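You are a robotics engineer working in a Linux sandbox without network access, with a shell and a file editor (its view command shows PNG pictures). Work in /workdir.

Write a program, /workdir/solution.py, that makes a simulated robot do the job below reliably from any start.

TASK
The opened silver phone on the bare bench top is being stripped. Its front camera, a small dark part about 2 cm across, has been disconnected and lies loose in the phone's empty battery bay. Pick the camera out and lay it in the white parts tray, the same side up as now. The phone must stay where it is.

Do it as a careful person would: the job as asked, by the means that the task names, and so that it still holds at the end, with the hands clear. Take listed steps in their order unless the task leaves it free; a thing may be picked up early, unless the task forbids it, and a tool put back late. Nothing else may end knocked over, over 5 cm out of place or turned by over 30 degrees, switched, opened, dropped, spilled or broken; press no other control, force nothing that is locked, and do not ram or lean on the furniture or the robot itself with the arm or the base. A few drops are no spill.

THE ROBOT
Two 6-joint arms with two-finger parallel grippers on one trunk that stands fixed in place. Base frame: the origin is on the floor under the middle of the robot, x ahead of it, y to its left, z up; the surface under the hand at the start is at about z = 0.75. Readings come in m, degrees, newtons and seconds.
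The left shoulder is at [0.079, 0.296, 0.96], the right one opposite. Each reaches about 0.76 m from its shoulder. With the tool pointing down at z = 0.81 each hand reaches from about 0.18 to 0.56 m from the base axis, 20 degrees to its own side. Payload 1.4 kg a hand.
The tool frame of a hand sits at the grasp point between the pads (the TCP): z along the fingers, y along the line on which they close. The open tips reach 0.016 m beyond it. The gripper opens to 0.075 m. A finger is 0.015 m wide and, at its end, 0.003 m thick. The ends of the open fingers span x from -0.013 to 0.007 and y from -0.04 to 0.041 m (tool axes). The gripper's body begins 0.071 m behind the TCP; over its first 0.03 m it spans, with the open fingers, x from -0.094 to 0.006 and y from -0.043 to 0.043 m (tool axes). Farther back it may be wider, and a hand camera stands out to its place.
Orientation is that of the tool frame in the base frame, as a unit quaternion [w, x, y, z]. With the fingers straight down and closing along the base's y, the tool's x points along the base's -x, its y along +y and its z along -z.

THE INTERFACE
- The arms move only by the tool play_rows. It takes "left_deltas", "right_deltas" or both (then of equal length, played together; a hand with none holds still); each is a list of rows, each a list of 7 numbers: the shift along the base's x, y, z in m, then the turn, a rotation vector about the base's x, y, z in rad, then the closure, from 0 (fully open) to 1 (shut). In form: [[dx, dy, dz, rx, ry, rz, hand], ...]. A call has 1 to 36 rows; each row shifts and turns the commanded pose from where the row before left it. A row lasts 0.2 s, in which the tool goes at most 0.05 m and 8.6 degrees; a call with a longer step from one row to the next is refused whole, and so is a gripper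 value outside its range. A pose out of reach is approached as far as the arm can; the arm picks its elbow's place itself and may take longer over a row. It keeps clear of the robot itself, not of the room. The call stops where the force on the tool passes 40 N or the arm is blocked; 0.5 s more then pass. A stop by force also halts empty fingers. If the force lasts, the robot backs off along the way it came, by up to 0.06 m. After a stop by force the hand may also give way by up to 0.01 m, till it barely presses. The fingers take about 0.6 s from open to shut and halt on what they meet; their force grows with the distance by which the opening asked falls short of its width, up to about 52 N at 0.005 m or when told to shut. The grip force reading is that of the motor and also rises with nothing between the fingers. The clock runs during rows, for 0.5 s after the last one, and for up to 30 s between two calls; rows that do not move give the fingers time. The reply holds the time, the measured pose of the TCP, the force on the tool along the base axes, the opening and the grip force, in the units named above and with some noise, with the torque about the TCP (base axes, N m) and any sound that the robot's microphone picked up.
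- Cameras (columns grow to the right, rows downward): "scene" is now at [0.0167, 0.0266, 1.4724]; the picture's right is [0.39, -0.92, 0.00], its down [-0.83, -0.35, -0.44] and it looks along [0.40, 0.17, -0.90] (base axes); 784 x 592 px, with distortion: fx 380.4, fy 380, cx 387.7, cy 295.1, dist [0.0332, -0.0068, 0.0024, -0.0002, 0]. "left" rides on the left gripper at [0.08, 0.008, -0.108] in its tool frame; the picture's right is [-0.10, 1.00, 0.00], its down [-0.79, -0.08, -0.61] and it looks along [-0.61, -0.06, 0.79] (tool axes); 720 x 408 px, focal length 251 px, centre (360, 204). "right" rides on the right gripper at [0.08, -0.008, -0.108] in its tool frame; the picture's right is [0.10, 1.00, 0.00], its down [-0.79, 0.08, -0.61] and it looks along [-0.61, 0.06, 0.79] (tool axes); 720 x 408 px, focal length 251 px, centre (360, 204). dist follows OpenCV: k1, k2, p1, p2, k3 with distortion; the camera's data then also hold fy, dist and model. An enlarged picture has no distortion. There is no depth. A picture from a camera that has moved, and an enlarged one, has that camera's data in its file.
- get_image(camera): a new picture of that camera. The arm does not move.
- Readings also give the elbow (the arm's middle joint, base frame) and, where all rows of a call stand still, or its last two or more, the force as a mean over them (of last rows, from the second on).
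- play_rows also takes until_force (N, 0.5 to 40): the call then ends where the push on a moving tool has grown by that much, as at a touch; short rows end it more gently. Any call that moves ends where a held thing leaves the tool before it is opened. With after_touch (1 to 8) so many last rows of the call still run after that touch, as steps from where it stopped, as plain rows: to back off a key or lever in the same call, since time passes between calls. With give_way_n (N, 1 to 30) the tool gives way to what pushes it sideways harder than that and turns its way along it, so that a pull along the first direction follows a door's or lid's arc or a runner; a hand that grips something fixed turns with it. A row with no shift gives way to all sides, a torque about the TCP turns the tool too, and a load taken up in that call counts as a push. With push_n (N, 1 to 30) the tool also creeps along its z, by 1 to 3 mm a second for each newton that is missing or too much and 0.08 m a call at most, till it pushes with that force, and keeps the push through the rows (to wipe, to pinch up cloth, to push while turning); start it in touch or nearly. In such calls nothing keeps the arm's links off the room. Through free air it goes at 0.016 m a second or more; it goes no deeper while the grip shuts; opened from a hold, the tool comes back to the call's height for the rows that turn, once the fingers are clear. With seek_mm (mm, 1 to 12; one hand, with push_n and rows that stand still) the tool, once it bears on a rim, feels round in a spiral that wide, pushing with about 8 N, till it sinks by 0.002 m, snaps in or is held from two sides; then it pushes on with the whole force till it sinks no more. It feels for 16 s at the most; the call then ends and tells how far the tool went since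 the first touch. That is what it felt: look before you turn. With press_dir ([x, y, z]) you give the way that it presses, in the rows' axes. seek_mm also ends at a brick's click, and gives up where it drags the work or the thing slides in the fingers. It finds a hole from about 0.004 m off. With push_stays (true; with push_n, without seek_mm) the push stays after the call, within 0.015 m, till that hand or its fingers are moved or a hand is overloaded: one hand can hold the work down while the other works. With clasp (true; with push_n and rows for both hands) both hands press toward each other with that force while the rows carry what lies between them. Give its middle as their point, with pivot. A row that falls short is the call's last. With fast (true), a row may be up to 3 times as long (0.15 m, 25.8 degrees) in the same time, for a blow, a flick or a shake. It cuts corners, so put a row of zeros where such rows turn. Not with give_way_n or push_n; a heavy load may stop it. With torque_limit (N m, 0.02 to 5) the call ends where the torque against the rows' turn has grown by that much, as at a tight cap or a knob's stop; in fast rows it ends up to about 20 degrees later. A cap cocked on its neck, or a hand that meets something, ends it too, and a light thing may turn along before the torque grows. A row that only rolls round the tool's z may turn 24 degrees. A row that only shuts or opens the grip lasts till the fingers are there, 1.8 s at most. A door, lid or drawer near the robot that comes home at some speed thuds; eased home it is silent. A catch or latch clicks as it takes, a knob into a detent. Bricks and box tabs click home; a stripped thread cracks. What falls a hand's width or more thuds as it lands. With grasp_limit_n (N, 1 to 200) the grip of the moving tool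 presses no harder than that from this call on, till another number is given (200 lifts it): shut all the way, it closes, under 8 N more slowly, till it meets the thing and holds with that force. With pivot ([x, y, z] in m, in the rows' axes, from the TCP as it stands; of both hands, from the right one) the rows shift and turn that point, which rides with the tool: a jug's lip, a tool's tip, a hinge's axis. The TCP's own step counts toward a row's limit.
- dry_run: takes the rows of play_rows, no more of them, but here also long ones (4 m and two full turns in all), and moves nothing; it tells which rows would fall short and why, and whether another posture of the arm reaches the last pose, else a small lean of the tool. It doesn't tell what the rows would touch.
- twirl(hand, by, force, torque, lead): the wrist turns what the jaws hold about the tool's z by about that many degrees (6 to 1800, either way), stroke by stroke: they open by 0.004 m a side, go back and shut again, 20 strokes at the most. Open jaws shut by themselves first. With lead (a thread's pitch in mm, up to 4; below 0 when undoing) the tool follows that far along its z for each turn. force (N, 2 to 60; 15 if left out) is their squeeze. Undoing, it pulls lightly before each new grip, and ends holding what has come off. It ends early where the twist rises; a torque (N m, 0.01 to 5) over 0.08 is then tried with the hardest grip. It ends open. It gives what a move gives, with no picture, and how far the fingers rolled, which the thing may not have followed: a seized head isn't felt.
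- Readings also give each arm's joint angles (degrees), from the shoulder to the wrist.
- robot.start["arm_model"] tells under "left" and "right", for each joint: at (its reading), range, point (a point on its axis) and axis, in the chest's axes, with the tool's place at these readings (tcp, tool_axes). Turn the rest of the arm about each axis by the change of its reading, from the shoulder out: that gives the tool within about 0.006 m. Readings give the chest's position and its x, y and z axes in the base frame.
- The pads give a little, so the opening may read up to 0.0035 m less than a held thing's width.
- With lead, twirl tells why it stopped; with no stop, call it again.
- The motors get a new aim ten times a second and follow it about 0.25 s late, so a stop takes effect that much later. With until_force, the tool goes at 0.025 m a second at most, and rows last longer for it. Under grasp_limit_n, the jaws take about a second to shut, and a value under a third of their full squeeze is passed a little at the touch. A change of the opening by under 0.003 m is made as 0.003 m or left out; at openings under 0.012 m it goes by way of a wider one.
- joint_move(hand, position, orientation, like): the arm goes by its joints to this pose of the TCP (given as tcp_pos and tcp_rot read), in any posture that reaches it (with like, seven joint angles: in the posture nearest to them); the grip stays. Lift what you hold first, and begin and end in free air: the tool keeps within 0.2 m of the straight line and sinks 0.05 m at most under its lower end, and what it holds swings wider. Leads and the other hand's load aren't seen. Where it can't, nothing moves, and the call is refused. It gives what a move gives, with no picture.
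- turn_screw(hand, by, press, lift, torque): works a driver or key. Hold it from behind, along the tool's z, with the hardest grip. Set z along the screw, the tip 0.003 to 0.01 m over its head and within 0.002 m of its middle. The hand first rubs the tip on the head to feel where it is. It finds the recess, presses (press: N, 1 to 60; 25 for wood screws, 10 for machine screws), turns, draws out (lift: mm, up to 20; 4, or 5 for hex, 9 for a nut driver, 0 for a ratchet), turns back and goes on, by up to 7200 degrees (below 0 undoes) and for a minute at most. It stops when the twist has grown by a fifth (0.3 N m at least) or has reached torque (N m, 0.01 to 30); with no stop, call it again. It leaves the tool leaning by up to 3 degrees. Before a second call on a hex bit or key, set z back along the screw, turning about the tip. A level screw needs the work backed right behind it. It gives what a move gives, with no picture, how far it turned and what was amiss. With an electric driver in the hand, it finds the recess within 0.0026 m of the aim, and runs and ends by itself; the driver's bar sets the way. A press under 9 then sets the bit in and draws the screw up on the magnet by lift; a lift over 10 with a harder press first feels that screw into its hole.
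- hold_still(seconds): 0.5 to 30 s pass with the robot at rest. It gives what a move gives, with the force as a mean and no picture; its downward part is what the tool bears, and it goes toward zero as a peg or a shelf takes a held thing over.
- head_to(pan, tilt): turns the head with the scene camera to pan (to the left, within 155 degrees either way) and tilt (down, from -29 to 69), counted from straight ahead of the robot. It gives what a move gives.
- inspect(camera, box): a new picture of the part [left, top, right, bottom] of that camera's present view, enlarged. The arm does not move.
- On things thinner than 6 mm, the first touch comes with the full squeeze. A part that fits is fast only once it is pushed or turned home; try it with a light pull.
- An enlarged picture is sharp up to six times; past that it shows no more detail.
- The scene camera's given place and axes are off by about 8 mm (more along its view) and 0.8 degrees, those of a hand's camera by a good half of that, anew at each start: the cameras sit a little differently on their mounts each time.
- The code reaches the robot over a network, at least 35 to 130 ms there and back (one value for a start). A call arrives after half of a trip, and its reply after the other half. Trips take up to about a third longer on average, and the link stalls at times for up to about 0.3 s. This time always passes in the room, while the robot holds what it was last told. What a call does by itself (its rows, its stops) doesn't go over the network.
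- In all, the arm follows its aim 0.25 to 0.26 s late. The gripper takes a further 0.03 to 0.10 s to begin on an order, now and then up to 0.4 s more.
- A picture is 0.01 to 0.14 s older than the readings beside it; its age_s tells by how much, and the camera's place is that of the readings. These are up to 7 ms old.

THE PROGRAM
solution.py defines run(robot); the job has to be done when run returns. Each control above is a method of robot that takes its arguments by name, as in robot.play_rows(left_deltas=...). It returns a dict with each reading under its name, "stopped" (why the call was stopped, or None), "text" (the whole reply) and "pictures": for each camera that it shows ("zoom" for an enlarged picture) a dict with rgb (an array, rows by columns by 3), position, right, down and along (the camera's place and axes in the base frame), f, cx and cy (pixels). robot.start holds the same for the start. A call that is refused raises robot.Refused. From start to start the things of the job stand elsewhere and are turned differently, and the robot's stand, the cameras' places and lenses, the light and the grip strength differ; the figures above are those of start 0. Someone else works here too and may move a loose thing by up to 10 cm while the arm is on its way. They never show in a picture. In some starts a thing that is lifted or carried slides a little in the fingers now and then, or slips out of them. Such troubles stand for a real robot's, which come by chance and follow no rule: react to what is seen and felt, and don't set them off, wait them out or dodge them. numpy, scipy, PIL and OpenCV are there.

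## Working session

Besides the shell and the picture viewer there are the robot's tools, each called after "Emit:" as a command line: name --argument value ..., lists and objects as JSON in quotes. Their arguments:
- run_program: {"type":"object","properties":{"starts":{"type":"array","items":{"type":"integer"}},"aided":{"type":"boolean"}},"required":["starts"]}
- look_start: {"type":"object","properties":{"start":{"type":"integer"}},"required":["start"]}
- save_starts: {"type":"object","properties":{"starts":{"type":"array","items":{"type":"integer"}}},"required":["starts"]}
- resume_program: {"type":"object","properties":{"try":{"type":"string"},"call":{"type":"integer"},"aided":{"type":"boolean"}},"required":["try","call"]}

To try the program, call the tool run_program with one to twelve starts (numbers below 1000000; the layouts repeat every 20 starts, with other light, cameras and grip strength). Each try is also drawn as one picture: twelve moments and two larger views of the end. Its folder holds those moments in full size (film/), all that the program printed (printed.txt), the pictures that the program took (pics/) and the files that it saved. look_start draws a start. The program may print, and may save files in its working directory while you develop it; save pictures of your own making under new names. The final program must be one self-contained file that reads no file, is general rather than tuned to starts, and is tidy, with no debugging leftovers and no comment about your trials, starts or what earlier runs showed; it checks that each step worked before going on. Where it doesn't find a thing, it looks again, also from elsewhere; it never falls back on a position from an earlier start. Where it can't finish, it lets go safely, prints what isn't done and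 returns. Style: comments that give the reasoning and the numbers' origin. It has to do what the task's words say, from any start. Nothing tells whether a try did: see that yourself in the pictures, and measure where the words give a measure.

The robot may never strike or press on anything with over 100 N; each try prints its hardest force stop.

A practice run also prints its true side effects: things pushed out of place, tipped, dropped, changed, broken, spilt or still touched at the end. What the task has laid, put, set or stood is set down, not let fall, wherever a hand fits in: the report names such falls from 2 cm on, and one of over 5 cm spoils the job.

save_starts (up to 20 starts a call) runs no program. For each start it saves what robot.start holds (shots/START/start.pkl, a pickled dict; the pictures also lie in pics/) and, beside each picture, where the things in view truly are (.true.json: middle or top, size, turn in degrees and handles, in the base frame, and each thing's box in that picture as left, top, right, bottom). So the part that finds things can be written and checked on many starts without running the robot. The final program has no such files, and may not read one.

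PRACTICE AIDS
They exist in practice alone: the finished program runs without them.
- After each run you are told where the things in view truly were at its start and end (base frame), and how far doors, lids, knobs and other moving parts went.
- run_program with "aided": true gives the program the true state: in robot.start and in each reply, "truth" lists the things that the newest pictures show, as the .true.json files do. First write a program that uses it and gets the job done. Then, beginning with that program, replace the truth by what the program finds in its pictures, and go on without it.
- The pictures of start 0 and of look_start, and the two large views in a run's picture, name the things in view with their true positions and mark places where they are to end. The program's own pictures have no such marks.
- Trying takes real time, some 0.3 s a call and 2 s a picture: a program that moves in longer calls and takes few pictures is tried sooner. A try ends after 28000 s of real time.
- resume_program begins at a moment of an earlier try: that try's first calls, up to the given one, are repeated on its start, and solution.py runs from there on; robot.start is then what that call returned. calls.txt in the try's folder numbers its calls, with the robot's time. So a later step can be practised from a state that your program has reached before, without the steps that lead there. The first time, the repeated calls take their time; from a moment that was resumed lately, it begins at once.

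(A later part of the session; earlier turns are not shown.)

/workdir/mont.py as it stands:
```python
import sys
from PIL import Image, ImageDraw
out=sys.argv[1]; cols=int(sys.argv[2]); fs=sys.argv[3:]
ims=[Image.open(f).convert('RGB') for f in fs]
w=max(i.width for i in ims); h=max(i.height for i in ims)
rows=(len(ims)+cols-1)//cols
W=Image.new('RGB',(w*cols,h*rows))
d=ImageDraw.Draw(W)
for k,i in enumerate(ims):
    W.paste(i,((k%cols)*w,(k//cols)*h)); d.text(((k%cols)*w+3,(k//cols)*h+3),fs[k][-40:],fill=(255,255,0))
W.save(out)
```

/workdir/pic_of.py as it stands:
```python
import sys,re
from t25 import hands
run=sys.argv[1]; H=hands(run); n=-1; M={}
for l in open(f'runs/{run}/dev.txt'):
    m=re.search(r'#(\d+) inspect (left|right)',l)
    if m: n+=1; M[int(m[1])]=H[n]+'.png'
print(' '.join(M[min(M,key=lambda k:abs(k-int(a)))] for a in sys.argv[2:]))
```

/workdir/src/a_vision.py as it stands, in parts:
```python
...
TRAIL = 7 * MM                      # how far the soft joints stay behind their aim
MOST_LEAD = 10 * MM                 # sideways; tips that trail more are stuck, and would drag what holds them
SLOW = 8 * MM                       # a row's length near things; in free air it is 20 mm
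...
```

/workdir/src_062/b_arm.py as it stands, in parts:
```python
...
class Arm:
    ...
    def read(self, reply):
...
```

```bash
cd /workdir && grep -B3 -A26 "#324 inspect" runs/063_start58/dev.txt | grep -v "fit_part\|locate" | sed -E 's/ phone \[.*//' | cut -c1-125; sed -n '323,326p' runs/063_start58/calls.txt; python3 mont.py /tmp/m.png 2 $(python3 pic_of.py 063_start58 326 348)
```

```text
   choose_grasp room 33.7 floor 3 cube
open_to tip [269.4, 311.7, 931.9] open 16.5 grip 0.0
   move l tip [448.7, 5.9, 804.9] lead [9.6, 3.9, 8.7] open 16.5 Fz 0.3 Fxy 2.5 t 346.9
  #324 inspect left camera [438.0, -1.0, 756.0] 140 t0 
sight_part tip-spot [-8.0, 5.0, 48.7] yaw -130 offset [0.9, -3.6, 3.2]
   move l tip [451.3, 3.3, 791.4] lead [11.6, 0.3, 13.2] open 16.5 Fz 0.4 Fxy 4.4 t 348.2
  #326 inspect left camera [438.0, -1.0, 756.0] 140 t0 
sight_part tip-spot [-7.8, 8.1, 35.2] yaw -130 offset [0.9, -3.6, 3.2]
== approach (Grasp(left -130 6 g0), [440.1, 2.5, 756.2])
   move l tip [450.8, 5.2, 787.2] lead [9.5, 2.0, 11.0] open 16.5 Fz 0.7 Fxy 3.8 t 349.6
   move l tip [451.7, 4.2, 785.5] lead [10.7, 1.0, 11.3] open 16.5 Fz 0.9 Fxy 0.4 t 350.4
   move l tip [451.5, 3.6, 783.7] lead [9.8, 0.3, 11.5] open 16.5 Fz 3.5 Fxy 1.6 t 351.2
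   move l tip [452.8, 4.1, 781.1] lead [11.3, 0.7, 10.9] open 16.5 Fz 1.6 Fxy 0.9 t 352.1
   move l tip [452.5, 4.3, 778.3] lead [9.7, 0.8, 10.1] open 16.5 Fz 1.1 Fxy 2.9 t 352.9
   move l tip [453.6, 3.2, 778.0] lead [11.1, -0.3, 11.8] open 16.5 Fz 1.6 Fxy 0.4 t 353.7
   move l tip [453.5, 4.1, 775.1] lead [9.8, 0.7, 10.9] open 16.5 Fz 1.5 Fxy 3.1 t 354.5
   move l tip [453.6, 3.3, 773.6] lead [10.1, -0.2, 11.4] open 16.5 Fz 1.6 Fxy 2.7 t 355.4
   move l tip [453.5, 3.7, 771.5] lead [9.9, 0.2, 11.3] open 16.5 Fz 2.0 Fxy 1.2 t 356.2
   move l tip [454.3, 3.3, 769.7] lead [10.8, -0.2, 11.5] open 16.5 Fz 0.9 Fxy 0.8 t 357.0
   move l tip [454.4, 3.1, 767.7] lead [10.1, -0.4, 11.5] open 16.5 Fz 1.0 Fxy 1.4 t 357.8
   move l tip [454.7, 3.5, 764.5] lead [10.3, 0.1, 10.3] open 16.5 Fz 0.6 Fxy 5.0 t 358.6
  #339 inspect left camera [438.0, -1.0, 756.0] 140 t0 
sight_part tip-spot [-9.6, 9.4, 8.3] yaw -128 offset [0.9, -3.6, 3.2]
   move l tip [454.8, 3.1, 763.5] lead [10.1, -0.2, 11.3] open 16.5 Fz 0.9 Fxy 1.3 t 359.9
323 346.9 s play_rows
324 347.0 s inspect
325 348.2 s play_rows
326 348.4 s inspect
```

View /tmp/m.png

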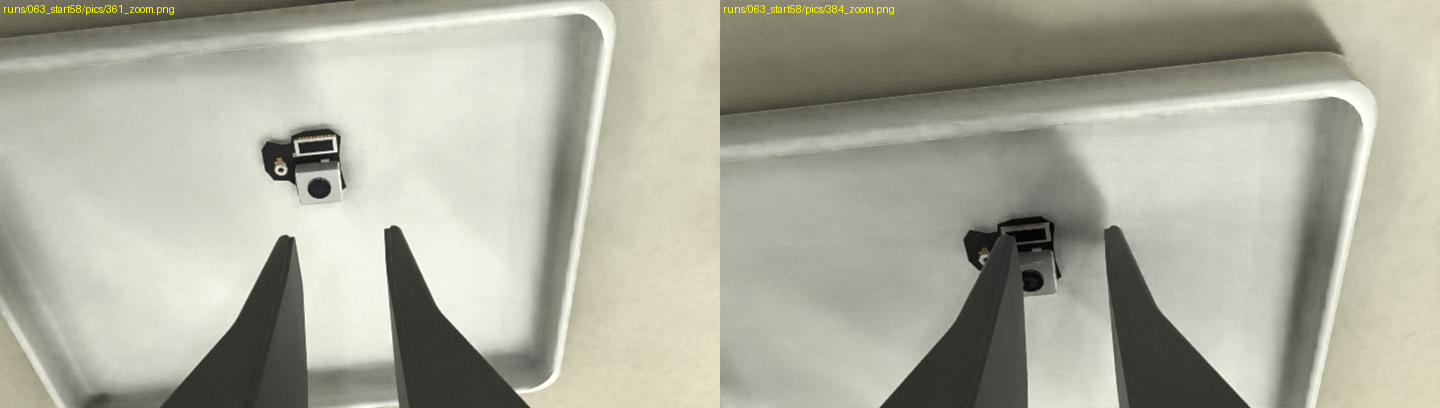

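```bash
cd /workdir && cat > t34.py <<'EOF'
import re,glob,numpy as np,collections
A=[];C=collections.Counter()
for f in sorted(glob.glob("runs/0[3-6]*/dev.txt")):
    L=open(f).read().split("\n")
    for i,l in enumerate(L):
        # the last free move before a look at about 10 mm
        if l.startswith("sight_part"):
            e=eval(re.search(r"\[.*?\]",l)[0])
            if 6<e[2]<16:
                m=[x for x in L[i-5:i] if x.startswith("   move")]
                if m:
                    t,d=[eval(x) for x in re.findall(r"\[.*?\]",m[-1])[:2]]
                    y=float(re.search(r"yaw (\S+)",l)[1])
                    A.append((np.hypot(*d[:2]),np.hypot(*e[:2]),y))
                    if A[-1][0]>9: C[f[5:16]]+=1
A=np.array(A); print(len(A),np.percentile(A[:,0],[50,90,99,100]).round(1),C)
print(A[A[:,0]>9].round(0).tolist())
EOF
python3 t34.py
```

```text
1760 [ 3.4  6.2  8.4 15. ] Counter({'063_start58': 3, '033_start44': 2, '032_start42': 1, '058_start33': 1, '060_start27': 1, '061_start45': 1})
[[9.0, 1.0, 54.0], [15.0, 16.0, 78.0], [15.0, 1.0, 78.0], [9.0, 6.0, 0.0], [10.0, 12.0, 17.0], [10.0, 4.0, -44.0], [9.0, 6.0, -127.0], [10.0, 13.0, -128.0], [10.0, 8.0, -130.0]]
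```

```bash
cd /workdir && sed -i 's/^MOST_LEAD = 10 \* MM /MOST_LEAD = 15 * MM /' src/a_vision.py && ./build.sh final && cp -r src src_064 && awk 'length>120{print FILENAME": "FNR": "length}' solution.py; python3 -m pyflakes solution.py 2>&1 | head; python3 - <<'EOF'
import ast,re
s=open('/workdir/solution.py').read(); t=ast.parse(s)
names=[n.id for x in t.body if isinstance(x,ast.Assign) for n in ast.walk(x.targets[0]) if isinstance(n,ast.Name)]
names+=[x.name for x in ast.walk(t) if isinstance(x,(ast.FunctionDef,ast.ClassDef))]
print("used once only:",[n for n in names if len(re.findall(r'\b%s\b'%n,s))<2], len(s.split("\n")))
EOF
sed -n '50,105p' solution.py
```

```text
python3.13: No module named pyflakes
used once only: ['run'] 1091
# head camera's picture (from 0.73 and 0.45 on) and what the phone's own fittings do (up to 0.56 and 0.34).
LEAST_SCORE = {True: 0.64, False: 0.38}
PART_WINDOW = 0.036                 # holds the part in any turn about its lens

# The hand, from the robot's description.
FULL_OPENING = 0.075
FINGER_WIDTH = 15 * MM
TIP_THICKNESS = 3 * MM
STATED_TIP = np.array([7, 0, 16]) * MM      # tool frame: the fingers' corner that the hand camera faces
TIP_SIGHT = np.array([-0.073, 0.0, 0.124])  # from the hand camera to that corner
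TIP_PIXEL = (360, 155)                      # where it shows
HAND_PICTURE = (720, 408)
ARM_RADIUS = 0.04                           # half a link's width

# A grip: the fingers' heading and the tips' place (mm) on the part, the least and the most that the
# pads then stand apart, and a handicap.  The fingers reach ahead of their tips, so only heading 0
# takes the cube's two free sides.  A part that sits askew reads up to 2.5 mm wider.
Grip = namedtuple("Grip", "turn middle least_width width handicap")
EDGE_WIDTH = 14.5 * MM              # the least for a grip on the flex's edges; the cube's diagonal is less
FLEX_WIDTH = 16.3 * MM              # what such a grip reads when it is square
WING_AHEAD = -np.pi / 2
GRIP_FORCE = 12                     # a quarter of the full squeeze; the part weighs about a gram
FINGER_GAP = 4 * MM                 # beside the part, on the way down and on letting go
# The cube grip's tips stand this far (mm) short of the lens, between the wing's edge, by which a
# finger can flick the part away, and the boss, on which it can jam.
CUBE_SETBACK = 0.8
GRIP_PLAY = (1.8 * MM, 2.8 * MM)    # most error: ahead, keeps clear of both; sideways, leaves 1 mm of the gap
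TOUCH_SLIDE = 1.2 * MM              # the soft joints let the tips slide about this far ahead at a touch

# Tilts of the fingers.  From 6 degrees on, the same corner is lowest whatever the readings' error.
# More tilt gives more reach; at about 50 degrees the hand camera would meet the bench.
GRIP_TILTS = range(6, 31, 3)
RELEASE_TILTS = range(6, 40, 3)
TIPPING = 27                        # most that a held part is tipped up; its end then hangs 5 mm low

# Moving.
CARRY_HEIGHT = 0.035                # clears the tray's rim despite the readings' error, and no more
SHADOWLESS_HEIGHT = 0.15            # the fingers' own shadows no longer join them in the picture
HOVER_HEIGHT = 0.04                 # clears the phone while only the head camera has placed it
LOW_HEIGHT = 0.022                  # from here on down, the tips creep
TRAY_MARGIN = 0.035                 # from the walls: the part reaches 14 mm, and places err by 2 cm
TRAIL = 7 * MM                      # how far the soft joints stay behind their aim
MOST_LEAD = 15 * MM                 # sideways; tips that trail more are stuck, and would drag what holds them
SLOW = 8 * MM                       # a row's length near things; in free air it is 20 mm
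CREEP = 2 * MM                      # one step near a surface
STIFFNESS = 0.45 / MM               # push per lead of the aim, from the force readings at a touch
FRICTION = 1.5                      # the push that is usually read while the hand sinks freely
FIRM_PUSH = 8                       # surely a touch: over twice the most that friction reads as
PARK = np.array([0.26, 0.31, 0.93])     # the left hand's rest, short of the bench and out of the view

# Turning the part over; see Job.turn_over.
STEEP_TILT = 42
BACK_TILT = -28                     # at -40 degrees the gripper's body would meet the bench
LOOSE_GRIP = 2
PIVOT_PUSH = 10                     # a loosely held part swings round at 5 to 7 N
MOST_DRAG = 14                      # once it has, the tips themselves rub on the bench and can jam
```

Emit:
run_program --starts '[120,121,122,123,124,125,126,127,128,129]' --aided false

```text
start 120: the program ran to its end; ended at 77 s after 82 calls; force stops 0; side effects: none; picture: runs/064_start120/film.png
truly, at the start (base frame, m): front camera middle [0.476, 0.149, 0.753], turned -90.0 degrees; white parts tray top [0.422, -0.036, 0.753], turned -24.0 degrees; opened phone middle [0.48, 0.14, 0.753], turned -90.0 degrees; speaker module middle [0.43, 0.12, 0.753], turned -90.0 degrees; parts tray middle [0.422, -0.036, 0.757], turned -24.0 degrees; logic board middle [0.49, 0.132, 0.753], turned -90.0 degrees; fan rotor middle [0.597, 0.509, 1.156], turned to -0.2 degrees (shut 0.0, open 360.0); speaker module middle [0.699, 0.306, 0.8], turned -85.0 degrees; fan dial middle [0.566, 0.581, 0.951], turned to 0.0 degrees (shut 0.0, open 120.0); tilting fan head middle [0.597, 0.539, 1.157], turned to -0.0 degrees (shut 0.0, open 30.0)
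truly, at the end (base frame, m): front camera middle [0.423, -0.032, 0.756], turned -133.0 degrees; white parts tray top [0.422, -0.036, 0.753], turned -24.0 degrees; opened phone middle [0.48, 0.14, 0.753], turned -90.0 degrees; speaker module middle [0.43, 0.12, 0.753], turned -90.0 degrees; logic board middle [0.49, 0.132, 0.753], turned -90.0 degrees; parts tray middle [0.422, -0.036, 0.757], turned -24.0 degrees; fan dial middle [0.566, 0.581, 0.951], turned to 0.0 degrees (shut 0.0, open 120.0); fan rotor middle [0.597, 0.509, 1.156], turned to -0.2 degrees (shut 0.0, open 360.0); table fan middle [0.601, 0.574, 0.935], turned -90.0 degrees
truly, parts that move: fan rotor turns from 0 (shut) to 360 (open) degrees: -0.2 at the start, -0.2 to -0.2 on the way, -0.2 at the end; fan dial turns from 0 (shut) to 120 (open) degrees: 0 at the start, 0 to 0 on the way, 0 at the end; tilting fan head turns from 0 (shut) to 30 (open) degrees: -0 at the start, -0 to -0 on the way, -0 at the end; tweezer arm turns from 0 (shut) to 3 (open) degrees: 3.2 at the start, 3.2 to 3.2 on the way, 3.2 at the end
The front camera lies in the parts tray, lens up.

start 121: the program ran to its end; ended at 81 s after 79 calls; force stops 0; side effects: none; picture: runs/064_start121/film.png
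truly, at the start (base frame, m): front camera middle [0.426, 0.099, 0.753], turned -90.0 degrees; white parts tray top [0.337, -0.108, 0.753], turned -27.0 degrees; opened phone middle [0.43, 0.09, 0.753], turned -90.0 degrees; parts tray middle [0.337, -0.108, 0.757], turned -27.0 degrees; speaker module middle [0.38, 0.07, 0.753], turned -90.0 degrees; table fan middle [0.551, 0.524, 0.935], turned -90.0 degrees; logic board middle [0.439, 0.082, 0.753], turned -90.0 degrees; rear camera middle [0.491, 0.07, 0.753], turned -90.0 degrees; tweezer arm middle [0.709, -0.136, 0.792], turned to 3.2 degrees (shut 0.0, open 3.0); curved tweezers middle [0.719, -0.139, 0.787], turned -5.0 degrees
truly, at the end (base frame, m): front camera middle [0.337, -0.105, 0.756], turned -147.0 degrees; white parts tray top [0.337, -0.108, 0.753], turned -27.0 degrees; opened phone middle [0.43, 0.09, 0.753], turned -90.0 degrees; parts tray middle [0.337, -0.108, 0.757], turned -27.0 degrees; speaker module middle [0.38, 0.07, 0.753], turned -90.0 degrees; logic board middle [0.439, 0.082, 0.753], turned -90.0 degrees; fan rotor middle [0.547, 0.46, 1.156], turned to -0.2 degrees (shut 0.0, open 360.0); table fan middle [0.551, 0.524, 0.935], turned -90.0 degrees; rear camera middle [0.491, 0.07, 0.753], turned -90.0 degrees; tilting fan head middle [0.547, 0.489, 1.157], turned to -0.0 degrees (shut 0.0, open 30.0); speaker module middle [0.649, 0.256, 0.8], turned -85.0 degrees
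truly, parts that move: tweezer arm turns from 0 (shut) to 3 (open) degrees: 3.2 at the start, 3.2 to 3.2 on the way, 3.2 at the end; fan rotor turns from 0 (shut) to 360 (open) degrees: -0.2 at the start, -0.2 to -0.2 on the way, -0.2 at the end; tilting fan head turns from 0 (shut) to 30 (open) degrees: -0 at the start, -0 to -0 on the way, -0 at the end; fan dial turns from 0 (shut) to 120 (open) degrees: 0 at the start, 0 to 0 on the way, 0 at the end
The front camera lies in the parts tray, lens up.

start 122: the program ran to its end; ended at 54 s after 51 calls; force stops 0; side effects: none; picture: runs/064_start122/film.png
truly, at the start (base frame, m): front camera middle [0.476, 0.099, 0.753], turned -90.0 degrees; white parts tray top [0.451, -0.092, 0.753], turned 121.0 degrees; opened phone middle [0.48, 0.09, 0.753], turned -90.0 degrees; parts tray middle [0.451, -0.092, 0.757], turned 121.0 degrees; speaker module middle [0.43, 0.07, 0.753], turned -90.0 degrees; logic board middle [0.49, 0.082, 0.753], turned -90.0 degrees; rear camera middle [0.541, 0.07, 0.753], turned -90.0 degrees; tweezer arm middle [0.759, -0.136, 0.792], turned to 3.2 degrees (shut 0.0, open 3.0)
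truly, at the end (base frame, m): front camera middle [0.437, -0.081, 0.756], turned -93.0 degrees; white parts tray top [0.451, -0.092, 0.753], turned 121.0 degrees; opened phone middle [0.48, 0.09, 0.753], turned -90.0 degrees; phone screw middle [0.418, 0.079, 0.753], turned -90.0 degrees; speaker module middle [0.43, 0.07, 0.753], turned -90.0 degrees; parts tray middle [0.451, -0.092, 0.757], turned 121.0 degrees; phone screw middle [0.442, 0.062, 0.753], turned -90.0 degrees; logic board middle [0.49, 0.082, 0.753], turned -90.0 degrees; fan dial middle [0.566, 0.531, 0.951], turned to 0.0 degrees (shut 0.0, open 120.0); rear camera middle [0.541, 0.07, 0.753], turned -90.0 degrees; table fan middle [0.601, 0.524, 0.935], turned -90.0 degrees; fan rotor middle [0.597, 0.459, 1.156], turned to -0.2 degrees (shut 0.0, open 360.0); tilting fan head middle [0.597, 0.489, 1.157], turned to -0.0 degrees (shut 0.0, open 30.0)
truly, parts that move: tweezer arm turns from 0 (shut) to 3 (open) degrees: 3.2 at the start, 3.2 to 3.2 on the way, 3.2 at the end; fan dial turns from 0 (shut) to 120 (open) degrees: 0 at the start, 0 to 0 on the way, 0 at the end; fan rotor turns from 0 (shut) to 360 (open) degrees: -0.2 at the start, -0.2 to -0.2 on the way, -0.2 at the end; tilting fan head turns from 0 (shut) to 30 (open) degrees: -0 at the start, -0 to -0 on the way, -0 at the end
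Looking again: the left arm: stopped in row 12 (left hand): the held thing left the tool; the commanded pose is now the measured one
The front camera lies in the parts tray, lens up.

start 123: the program ran to its end; ended at 83 s after 86 calls; force stops 0; side effects: none; picture: runs/064_start123/film.png
truly, at the start (base frame, m): front camera middle [0.526, 0.099, 0.753], turned -90.0 degrees; white parts tray top [0.459, -0.085, 0.753], turned 34.0 degrees; opened phone middle [0.53, 0.09, 0.753], turned -90.0 degrees; speaker module middle [0.48, 0.07, 0.753], turned -90.0 degrees; parts tray middle [0.459, -0.085, 0.757], turned 34.0 degrees; logic board middle [0.54, 0.082, 0.753], turned -90.0 degrees; rear camera middle [0.591, 0.07, 0.753], turned -90.0 degrees; fan dial middle [0.616, 0.531, 0.951], turned to 0.0 degrees (shut 0.0, open 120.0)
truly, at the end (base frame, m): front camera middle [0.45, -0.099, 0.756], turned -130.0 degrees; white parts tray top [0.46, -0.086, 0.753], turned 34.0 degrees; opened phone middle [0.53, 0.09, 0.753], turned -90.0 degrees; parts tray middle [0.46, -0.086, 0.757], turned 34.0 degrees; speaker module middle [0.48, 0.07, 0.753], turned -90.0 degrees; phone screw middle [0.499, 0.077, 0.753], turned -90.0 degrees; phone screw middle [0.492, 0.062, 0.753], turned -90.0 degrees; logic board middle [0.54, 0.082, 0.753], turned -90.0 degrees; fan dial middle [0.616, 0.531, 0.951], turned to 0.0 degrees (shut 0.0, open 120.0); phone screw middle [0.561, 0.062, 0.753], turned -90.0 degrees; phone screw middle [0.581, 0.078, 0.753], turned -90.0 degrees; rear camera middle [0.591, 0.07, 0.753], turned -90.0 degrees
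truly, parts that move: fan dial turns from 0 (shut) to 120 (open) degrees: 0 at the start, 0 to 0 on the way, 0 at the end; tweezer arm turns from 0 (shut) to 3 (open) degrees: 3.2 at the start, 3.2 to 3.2 on the way, 3.2 at the end
The front camera lies in the parts tray, lens up.

start 124: the program ran to its end; ended at 77 s after 75 calls; force stops 0; side effects: none; picture: runs/064_start124/film.png
truly, at the start (base frame, m): front camera middle [0.426, 0.099, 0.753], turned -90.0 degrees; white parts tray top [0.376, -0.115, 0.753], turned -167.0 degrees; opened phone middle [0.43, 0.09, 0.753], turned -90.0 degrees; parts tray middle [0.376, -0.115, 0.757], turned -167.0 degrees; speaker module middle [0.38, 0.07, 0.753], turned -90.0 degrees; logic board middle [0.439, 0.082, 0.753], turned -90.0 degrees; speaker module middle [0.649, 0.256, 0.8], turned -85.0 degrees; fan rotor middle [0.547, 0.46, 1.156], turned to -0.2 degrees (shut 0.0, open 360.0); fan dial middle [0.516, 0.531, 0.951], turned to 0.0 degrees (shut 0.0, open 120.0); tilting fan head middle [0.547, 0.489, 1.157], turned to -0.0 degrees (shut 0.0, open 30.0)
truly, at the end (base frame, m): front camera middle [0.382, -0.108, 0.756], turned -142.0 degrees; white parts tray top [0.377, -0.116, 0.753], turned -167.0 degrees; opened phone middle [0.43, 0.09, 0.753], turned -90.0 degrees; parts tray middle [0.377, -0.116, 0.757], turned -167.0 degrees; speaker module middle [0.38, 0.07, 0.753], turned -90.0 degrees; fan dial middle [0.516, 0.531, 0.951], turned to 0.0 degrees (shut 0.0, open 120.0); logic board middle [0.44, 0.082, 0.753], turned -90.0 degrees; fan rotor middle [0.547, 0.46, 1.156], turned to -0.2 degrees (shut 0.0, open 360.0); table fan middle [0.551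, 0.524, 0.935], turned -90.0 degrees; tilting fan head middle [0.547, 0.489, 1.157], turned to -0.0 degrees (shut 0.0, open 30.0); speaker module middle [0.649, 0.256, 0.8], turned -85.0 degrees
truly, parts that move: fan rotor turns from 0 (shut) to 360 (open) degrees: -0.2 at the start, -0.2 to -0.2 on the way, -0.2 at the end; fan dial turns from 0 (shut) to 120 (open) degrees: 0 at the start, 0 to 0 on the way, 0 at the end; tilting fan head turns from 0 (shut) to 30 (open) degrees: -0 at the start, -0 to -0 on the way, -0 at the end; tweezer arm turns from 0 (shut) to 3 (open) degrees: 3.2 at the start, 3.2 to 3.2 on the way, 3.2 at the end
The front camera lies in the parts tray, lens up.

start 125: the program ran to its end; ended at 81 s after 84 calls; force stops 0; side effects: none; picture: runs/064_start125/film.png
truly, at the start (base frame, m): front camera middle [0.476, 0.099, 0.753], turned -90.0 degrees; white parts tray top [0.394, -0.031, 0.753], turned 178.0 degrees; opened phone middle [0.48, 0.09, 0.753], turned -90.0 degrees; parts tray middle [0.394, -0.031, 0.757], turned 178.0 degrees; speaker module middle [0.43, 0.07, 0.753], turned -90.0 degrees; logic board middle [0.49, 0.082, 0.753], turned -90.0 degrees
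truly, at the end (base frame, m): front camera middle [0.396, -0.028, 0.756], turned -131.0 degrees; white parts tray top [0.394, -0.031, 0.753], turned 178.0 degrees; opened phone middle [0.48, 0.089, 0.753], turned -90.0 degrees; phone screw middle [0.418, 0.078, 0.753], turned -90.0 degrees; speaker module middle [0.43, 0.069, 0.753], turned -90.0 degrees; phone screw middle [0.449, 0.076, 0.753], turned -90.0 degrees; phone screw middle [0.442, 0.061, 0.753], turned -90.0 degrees; parts tray middle [0.394, -0.031, 0.757], turned 178.0 degrees; fan dial middle [0.566, 0.531, 0.951], turned to 0.0 degrees (shut 0.0, open 120.0); logic board middle [0.49, 0.081, 0.753], turned -90.0 degrees; phone screw middle [0.511, 0.061, 0.753], turned -90.0 degrees; table fan middle [0.601, 0.524, 0.935], turned -90.0 degrees; fan rotor middle [0.597, 0.459, 1.156], turned to -0.2 degrees (shut 0.0, open 360.0); tilting fan head middle [0.597, 0.489, 1.157], turned to -0.0 degrees (shut 0.0, open 30.0)
truly, parts that move: fan dial turns from 0 (shut) to 120 (open) degrees: 0 at the start, 0 to 0 on the way, 0 at the end; fan rotor turns from 0 (shut) to 360 (open) degrees: -0.2 at the start, -0.2 to -0.2 on the way, -0.2 at the end; tilting fan head turns from 0 (shut) to 30 (open) degrees: -0 at the start, -0 to -0 on the way, -0 at the end; tweezer arm turns from 0 (shut) to 3 (open) degrees: 3.2 at the start, 3.2 to 3.2 on the way, 3.2 at the end
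The front camera lies in the parts tray, lens up.

start 126: the program ran to its end; ended at 1244 s after 1404 calls; force stops 0; side effects: none; picture: runs/064_start126/film.png
truly, at the start (base frame, m): front camera middle [0.476, 0.049, 0.753], turned -90.0 degrees; white parts tray top [0.447, -0.21, 0.753], turned -165.0 degrees; opened phone middle [0.48, 0.04, 0.753], turned -90.0 degrees; fan dial middle [0.566, 0.481, 0.951], turned to 0.0 degrees (shut 0.0, open 120.0); table fan middle [0.601, 0.473, 0.935], turned -90.0 degrees; parts tray middle [0.447, -0.21, 0.757], turned -165.0 degrees; tilting fan head middle [0.597, 0.438, 1.157], turned to -0.0 degrees (shut 0.0, open 30.0); fan rotor middle [0.597, 0.408, 1.156], turned to -0.1 degrees (shut 0.0, open 360.0); speaker module middle [0.43, 0.02, 0.753], turned -90.0 degrees; warming plate switch middle [0.595, 0.725, 0.782], turned to -12.0 degrees (shut -12.0, open 12.0); mobile phone middle [0.67, 0.642, 0.754], turned -88.0 degrees; logic board middle [0.49, 0.032, 0.753], turned -90.0 degrees; warming plate dial middle [0.588, 0.78, 0.78], turned to 0.0 degrees (shut 0.0, open 120.0); rear camera middle [0.541, 0.02, 0.753], turned -90.0 degrees; speaker module middle [0.699, 0.206, 0.8], turned -85.0 degrees
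truly, at the end (base frame, m): front camera middle [0.448, -0.202, 0.756], turned -140.0 degrees; white parts tray top [0.449, -0.213, 0.753], turned -165.0 degrees; opened phone middle [0.487, 0.041, 0.753], turned -89.0 degrees; parts tray middle [0.449, -0.213, 0.757], turned -165.0 degrees; speaker module middle [0.437, 0.02, 0.753], turned -89.0 degrees; table fan middle [0.601, 0.474, 0.935], turned -90.0 degrees; fan rotor middle [0.597, 0.409, 1.157], turned to -0.0 degrees (shut 0.0, open 360.0); logic board middle [0.497, 0.033, 0.753], turned -89.0 degrees; tilting fan head middle [0.597, 0.439, 1.157], turned to 0.6 degrees (shut 0.0, open 30.0); rear camera middle [0.548, 0.022, 0.753], turned -89.0 degrees
truly, parts that move: fan dial turns from 0 (shut) to 120 (open) degrees: 0 at the start, 0 to 0 on the way, 0 at the end; tilting fan head turns from 0 (shut) to 30 (open) degrees: -0 at the start, -0 to 0.6 on the way, 0.6 at the end; fan rotor turns from 0 (shut) to 360 (open) degrees: -0.1 at the start, -0.1 to -0 on the way, -0 at the end; warming plate switch turns from -12 (shut) to 12 (open) degrees: -12 at the start, -12 to -12 on the way, -12 at the end; warming plate dial turns from 0 (shut) to 120 (open) degrees: 0 at the start, 0 to 0 on the way, 0 at the end; tweezer arm turns from 0 (shut) to 3 (open) degrees: 3.2 at the start, 3.2 to 3.2 on the way, 3.2 at the end; cross screwdriver swivel turns from 0 (shut) to 360 (open) degrees: -1.6 at the start, -1.6 to -1.6 on the way, -1.6 at the end; flat screwdriver swivel turns from 0 (shut) to 360 (open) degrees: 0 at the start, 0 to 0 on the way, 0 at the end
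Looking again: the fingers did not close on the part
Looking again: the tray cannot be seen or reached
Looking again: the tray cannot be seen or reached
Looking again: the tray cannot be seen or reached
Looking again: the tray cannot be seen or reached
Looking again: the tray cannot be seen or reached
Looking again: the tray cannot be seen or reached
Looking again: the tray cannot be seen or reached
Looking again: the tray cannot be seen or reached
Looking again: the part is not where it was
The front camera lies in the parts tray, lens up.

start 127: the program ran to its end; ended at 82 s after 82 calls; force stops 0; side effects: none; picture: runs/064_start127/film.png
truly, at the start (base frame, m): front camera middle [0.476, 0.149, 0.753], turned -90.0 degrees; white parts tray top [0.45, -0.088, 0.753], turned 84.0 degrees; opened phone middle [0.48, 0.14, 0.753], turned -90.0 degrees; parts tray middle [0.45, -0.088, 0.757], turned 84.0 degrees; speaker module middle [0.43, 0.12, 0.753], turned -90.0 degrees; logic board middle [0.49, 0.132, 0.753], turned -90.0 degrees; rear camera middle [0.541, 0.12, 0.753], turned -90.0 degrees; tweezer arm middle [0.759, -0.086, 0.792], turned to 3.2 degrees (shut 0.0, open 3.0)
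truly, at the end (base frame, m): front camera middle [0.444, -0.101, 0.756], turned -132.0 degrees; white parts tray top [0.451, -0.089, 0.753], turned 85.0 degrees; opened phone middle [0.48, 0.14, 0.753], turned -90.0 degrees; speaker module middle [0.43, 0.12, 0.753], turned -90.0 degrees; logic board middle [0.49, 0.132, 0.753], turned -90.0 degrees; parts tray middle [0.451, -0.089, 0.757], turned 85.0 degrees; fan rotor middle [0.597, 0.509, 1.156], turned to -0.2 degrees (shut 0.0, open 360.0); table fan middle [0.601, 0.574, 0.935], turned -90.0 degrees; speaker module middle [0.699, 0.306, 0.8], turned -85.0 degrees
truly, parts that move: tweezer arm turns from 0 (shut) to 3 (open) degrees: 3.2 at the start, 3.2 to 3.2 on the way, 3.2 at the end; fan rotor turns from 0 (shut) to 360 (open) degrees: -0.2 at the start, -0.2 to -0.2 on the way, -0.2 at the end; cross screwdriver swivel turns from 0 (shut) to 360 (open) degrees: -1.6 at the start, -1.6 to -1.6 on the way, -1.6 at the end; fan dial turns from 0 (shut) to 120 (open) degrees: 0 at the start, 0 to 0 on the way, 0 at the end
The front camera lies in the parts tray, lens up.

start 128: the program ran to its end; ended at 120 s after 136 calls; force stops 0; side effects: none; picture: runs/064_start128/film.png
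truly, at the start (base frame, m): front camera middle [0.426, 0.149, 0.753], turned -90.0 degrees; white parts tray top [0.374, -0.109, 0.753], turned -84.0 degrees; opened phone middle [0.43, 0.14, 0.753], turned -90.0 degrees; speaker module middle [0.38, 0.12, 0.753], turned -90.0 degrees; logic board middle [0.44, 0.132, 0.753], turned -90.0 degrees; rear camera middle [0.491, 0.12, 0.753], turned -90.0 degrees; parts tray middle [0.374, -0.109, 0.757], turned -84.0 degrees; speaker module middle [0.649, 0.306, 0.8], turned -85.0 degrees; opened phone middle [0.697, 0.33, 0.8], turned -85.0 degrees; logic board middle [0.707, 0.322, 0.799], turned -85.0 degrees; repair mat middle [0.75, 0.05, 0.786], turned -88.0 degrees; fan rotor middle [0.547, 0.509, 1.156], turned to -0.2 degrees (shut 0.0, open 360.0); lap desk middle [0.767, 0.078, 0.766], turned -90.0 degrees
truly, at the end (base frame, m): front camera middle [0.375, -0.113, 0.756], turned -149.0 degrees; white parts tray top [0.372, -0.111, 0.753], turned -84.0 degrees; opened phone middle [0.43, 0.138, 0.753], turned -90.0 degrees; speaker module middle [0.38, 0.118, 0.753], turned -90.0 degrees; parts tray middle [0.372, -0.111, 0.757], turned -84.0 degrees; logic board middle [0.44, 0.13, 0.753], turned -90.0 degrees; rear camera middle [0.491, 0.118, 0.753], turned -90.0 degrees; speaker module middle [0.649, 0.306, 0.8], turned -85.0 degrees; fan rotor middle [0.547, 0.509, 1.156], turned to -0.2 degrees (shut 0.0, open 360.0); table fan middle [0.551, 0.574, 0.935], turned -90.0 degrees; tilting fan head middle [0.547, 0.539, 1.157], turned to -0.0 degrees (shut 0.0, open 30.0); opened phone middle [0.697, 0.33, 0.8], turned -85.0 degrees
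truly, parts that move: fan rotor turns from 0 (shut) to 360 (open) degrees: -0.2 at the start, -0.2 to -0.2 on the way, -0.2 at the end; tilting fan head turns from 0 (shut) to 30 (open) degrees: -0 at the start, -0 to -0 on the way, -0 at the end; tweezer arm turns from 0 (shut) to 3 (open) degrees: 3.2 at the start, 3.2 to 3.2 on the way, 3.2 at the end; cross screwdriver swivel turns from 0 (shut) to 360 (open) degrees: -1.6 at the start, -1.6 to -1.6 on the way, -1.6 at the end; fan dial turns from 0 (shut) to 120 (open) degrees: 0 at the start, 0 to 0 on the way, 0 at the end
The front camera lies in the parts tray, lens up.

start 129: the simulator could not run this start; take another
```

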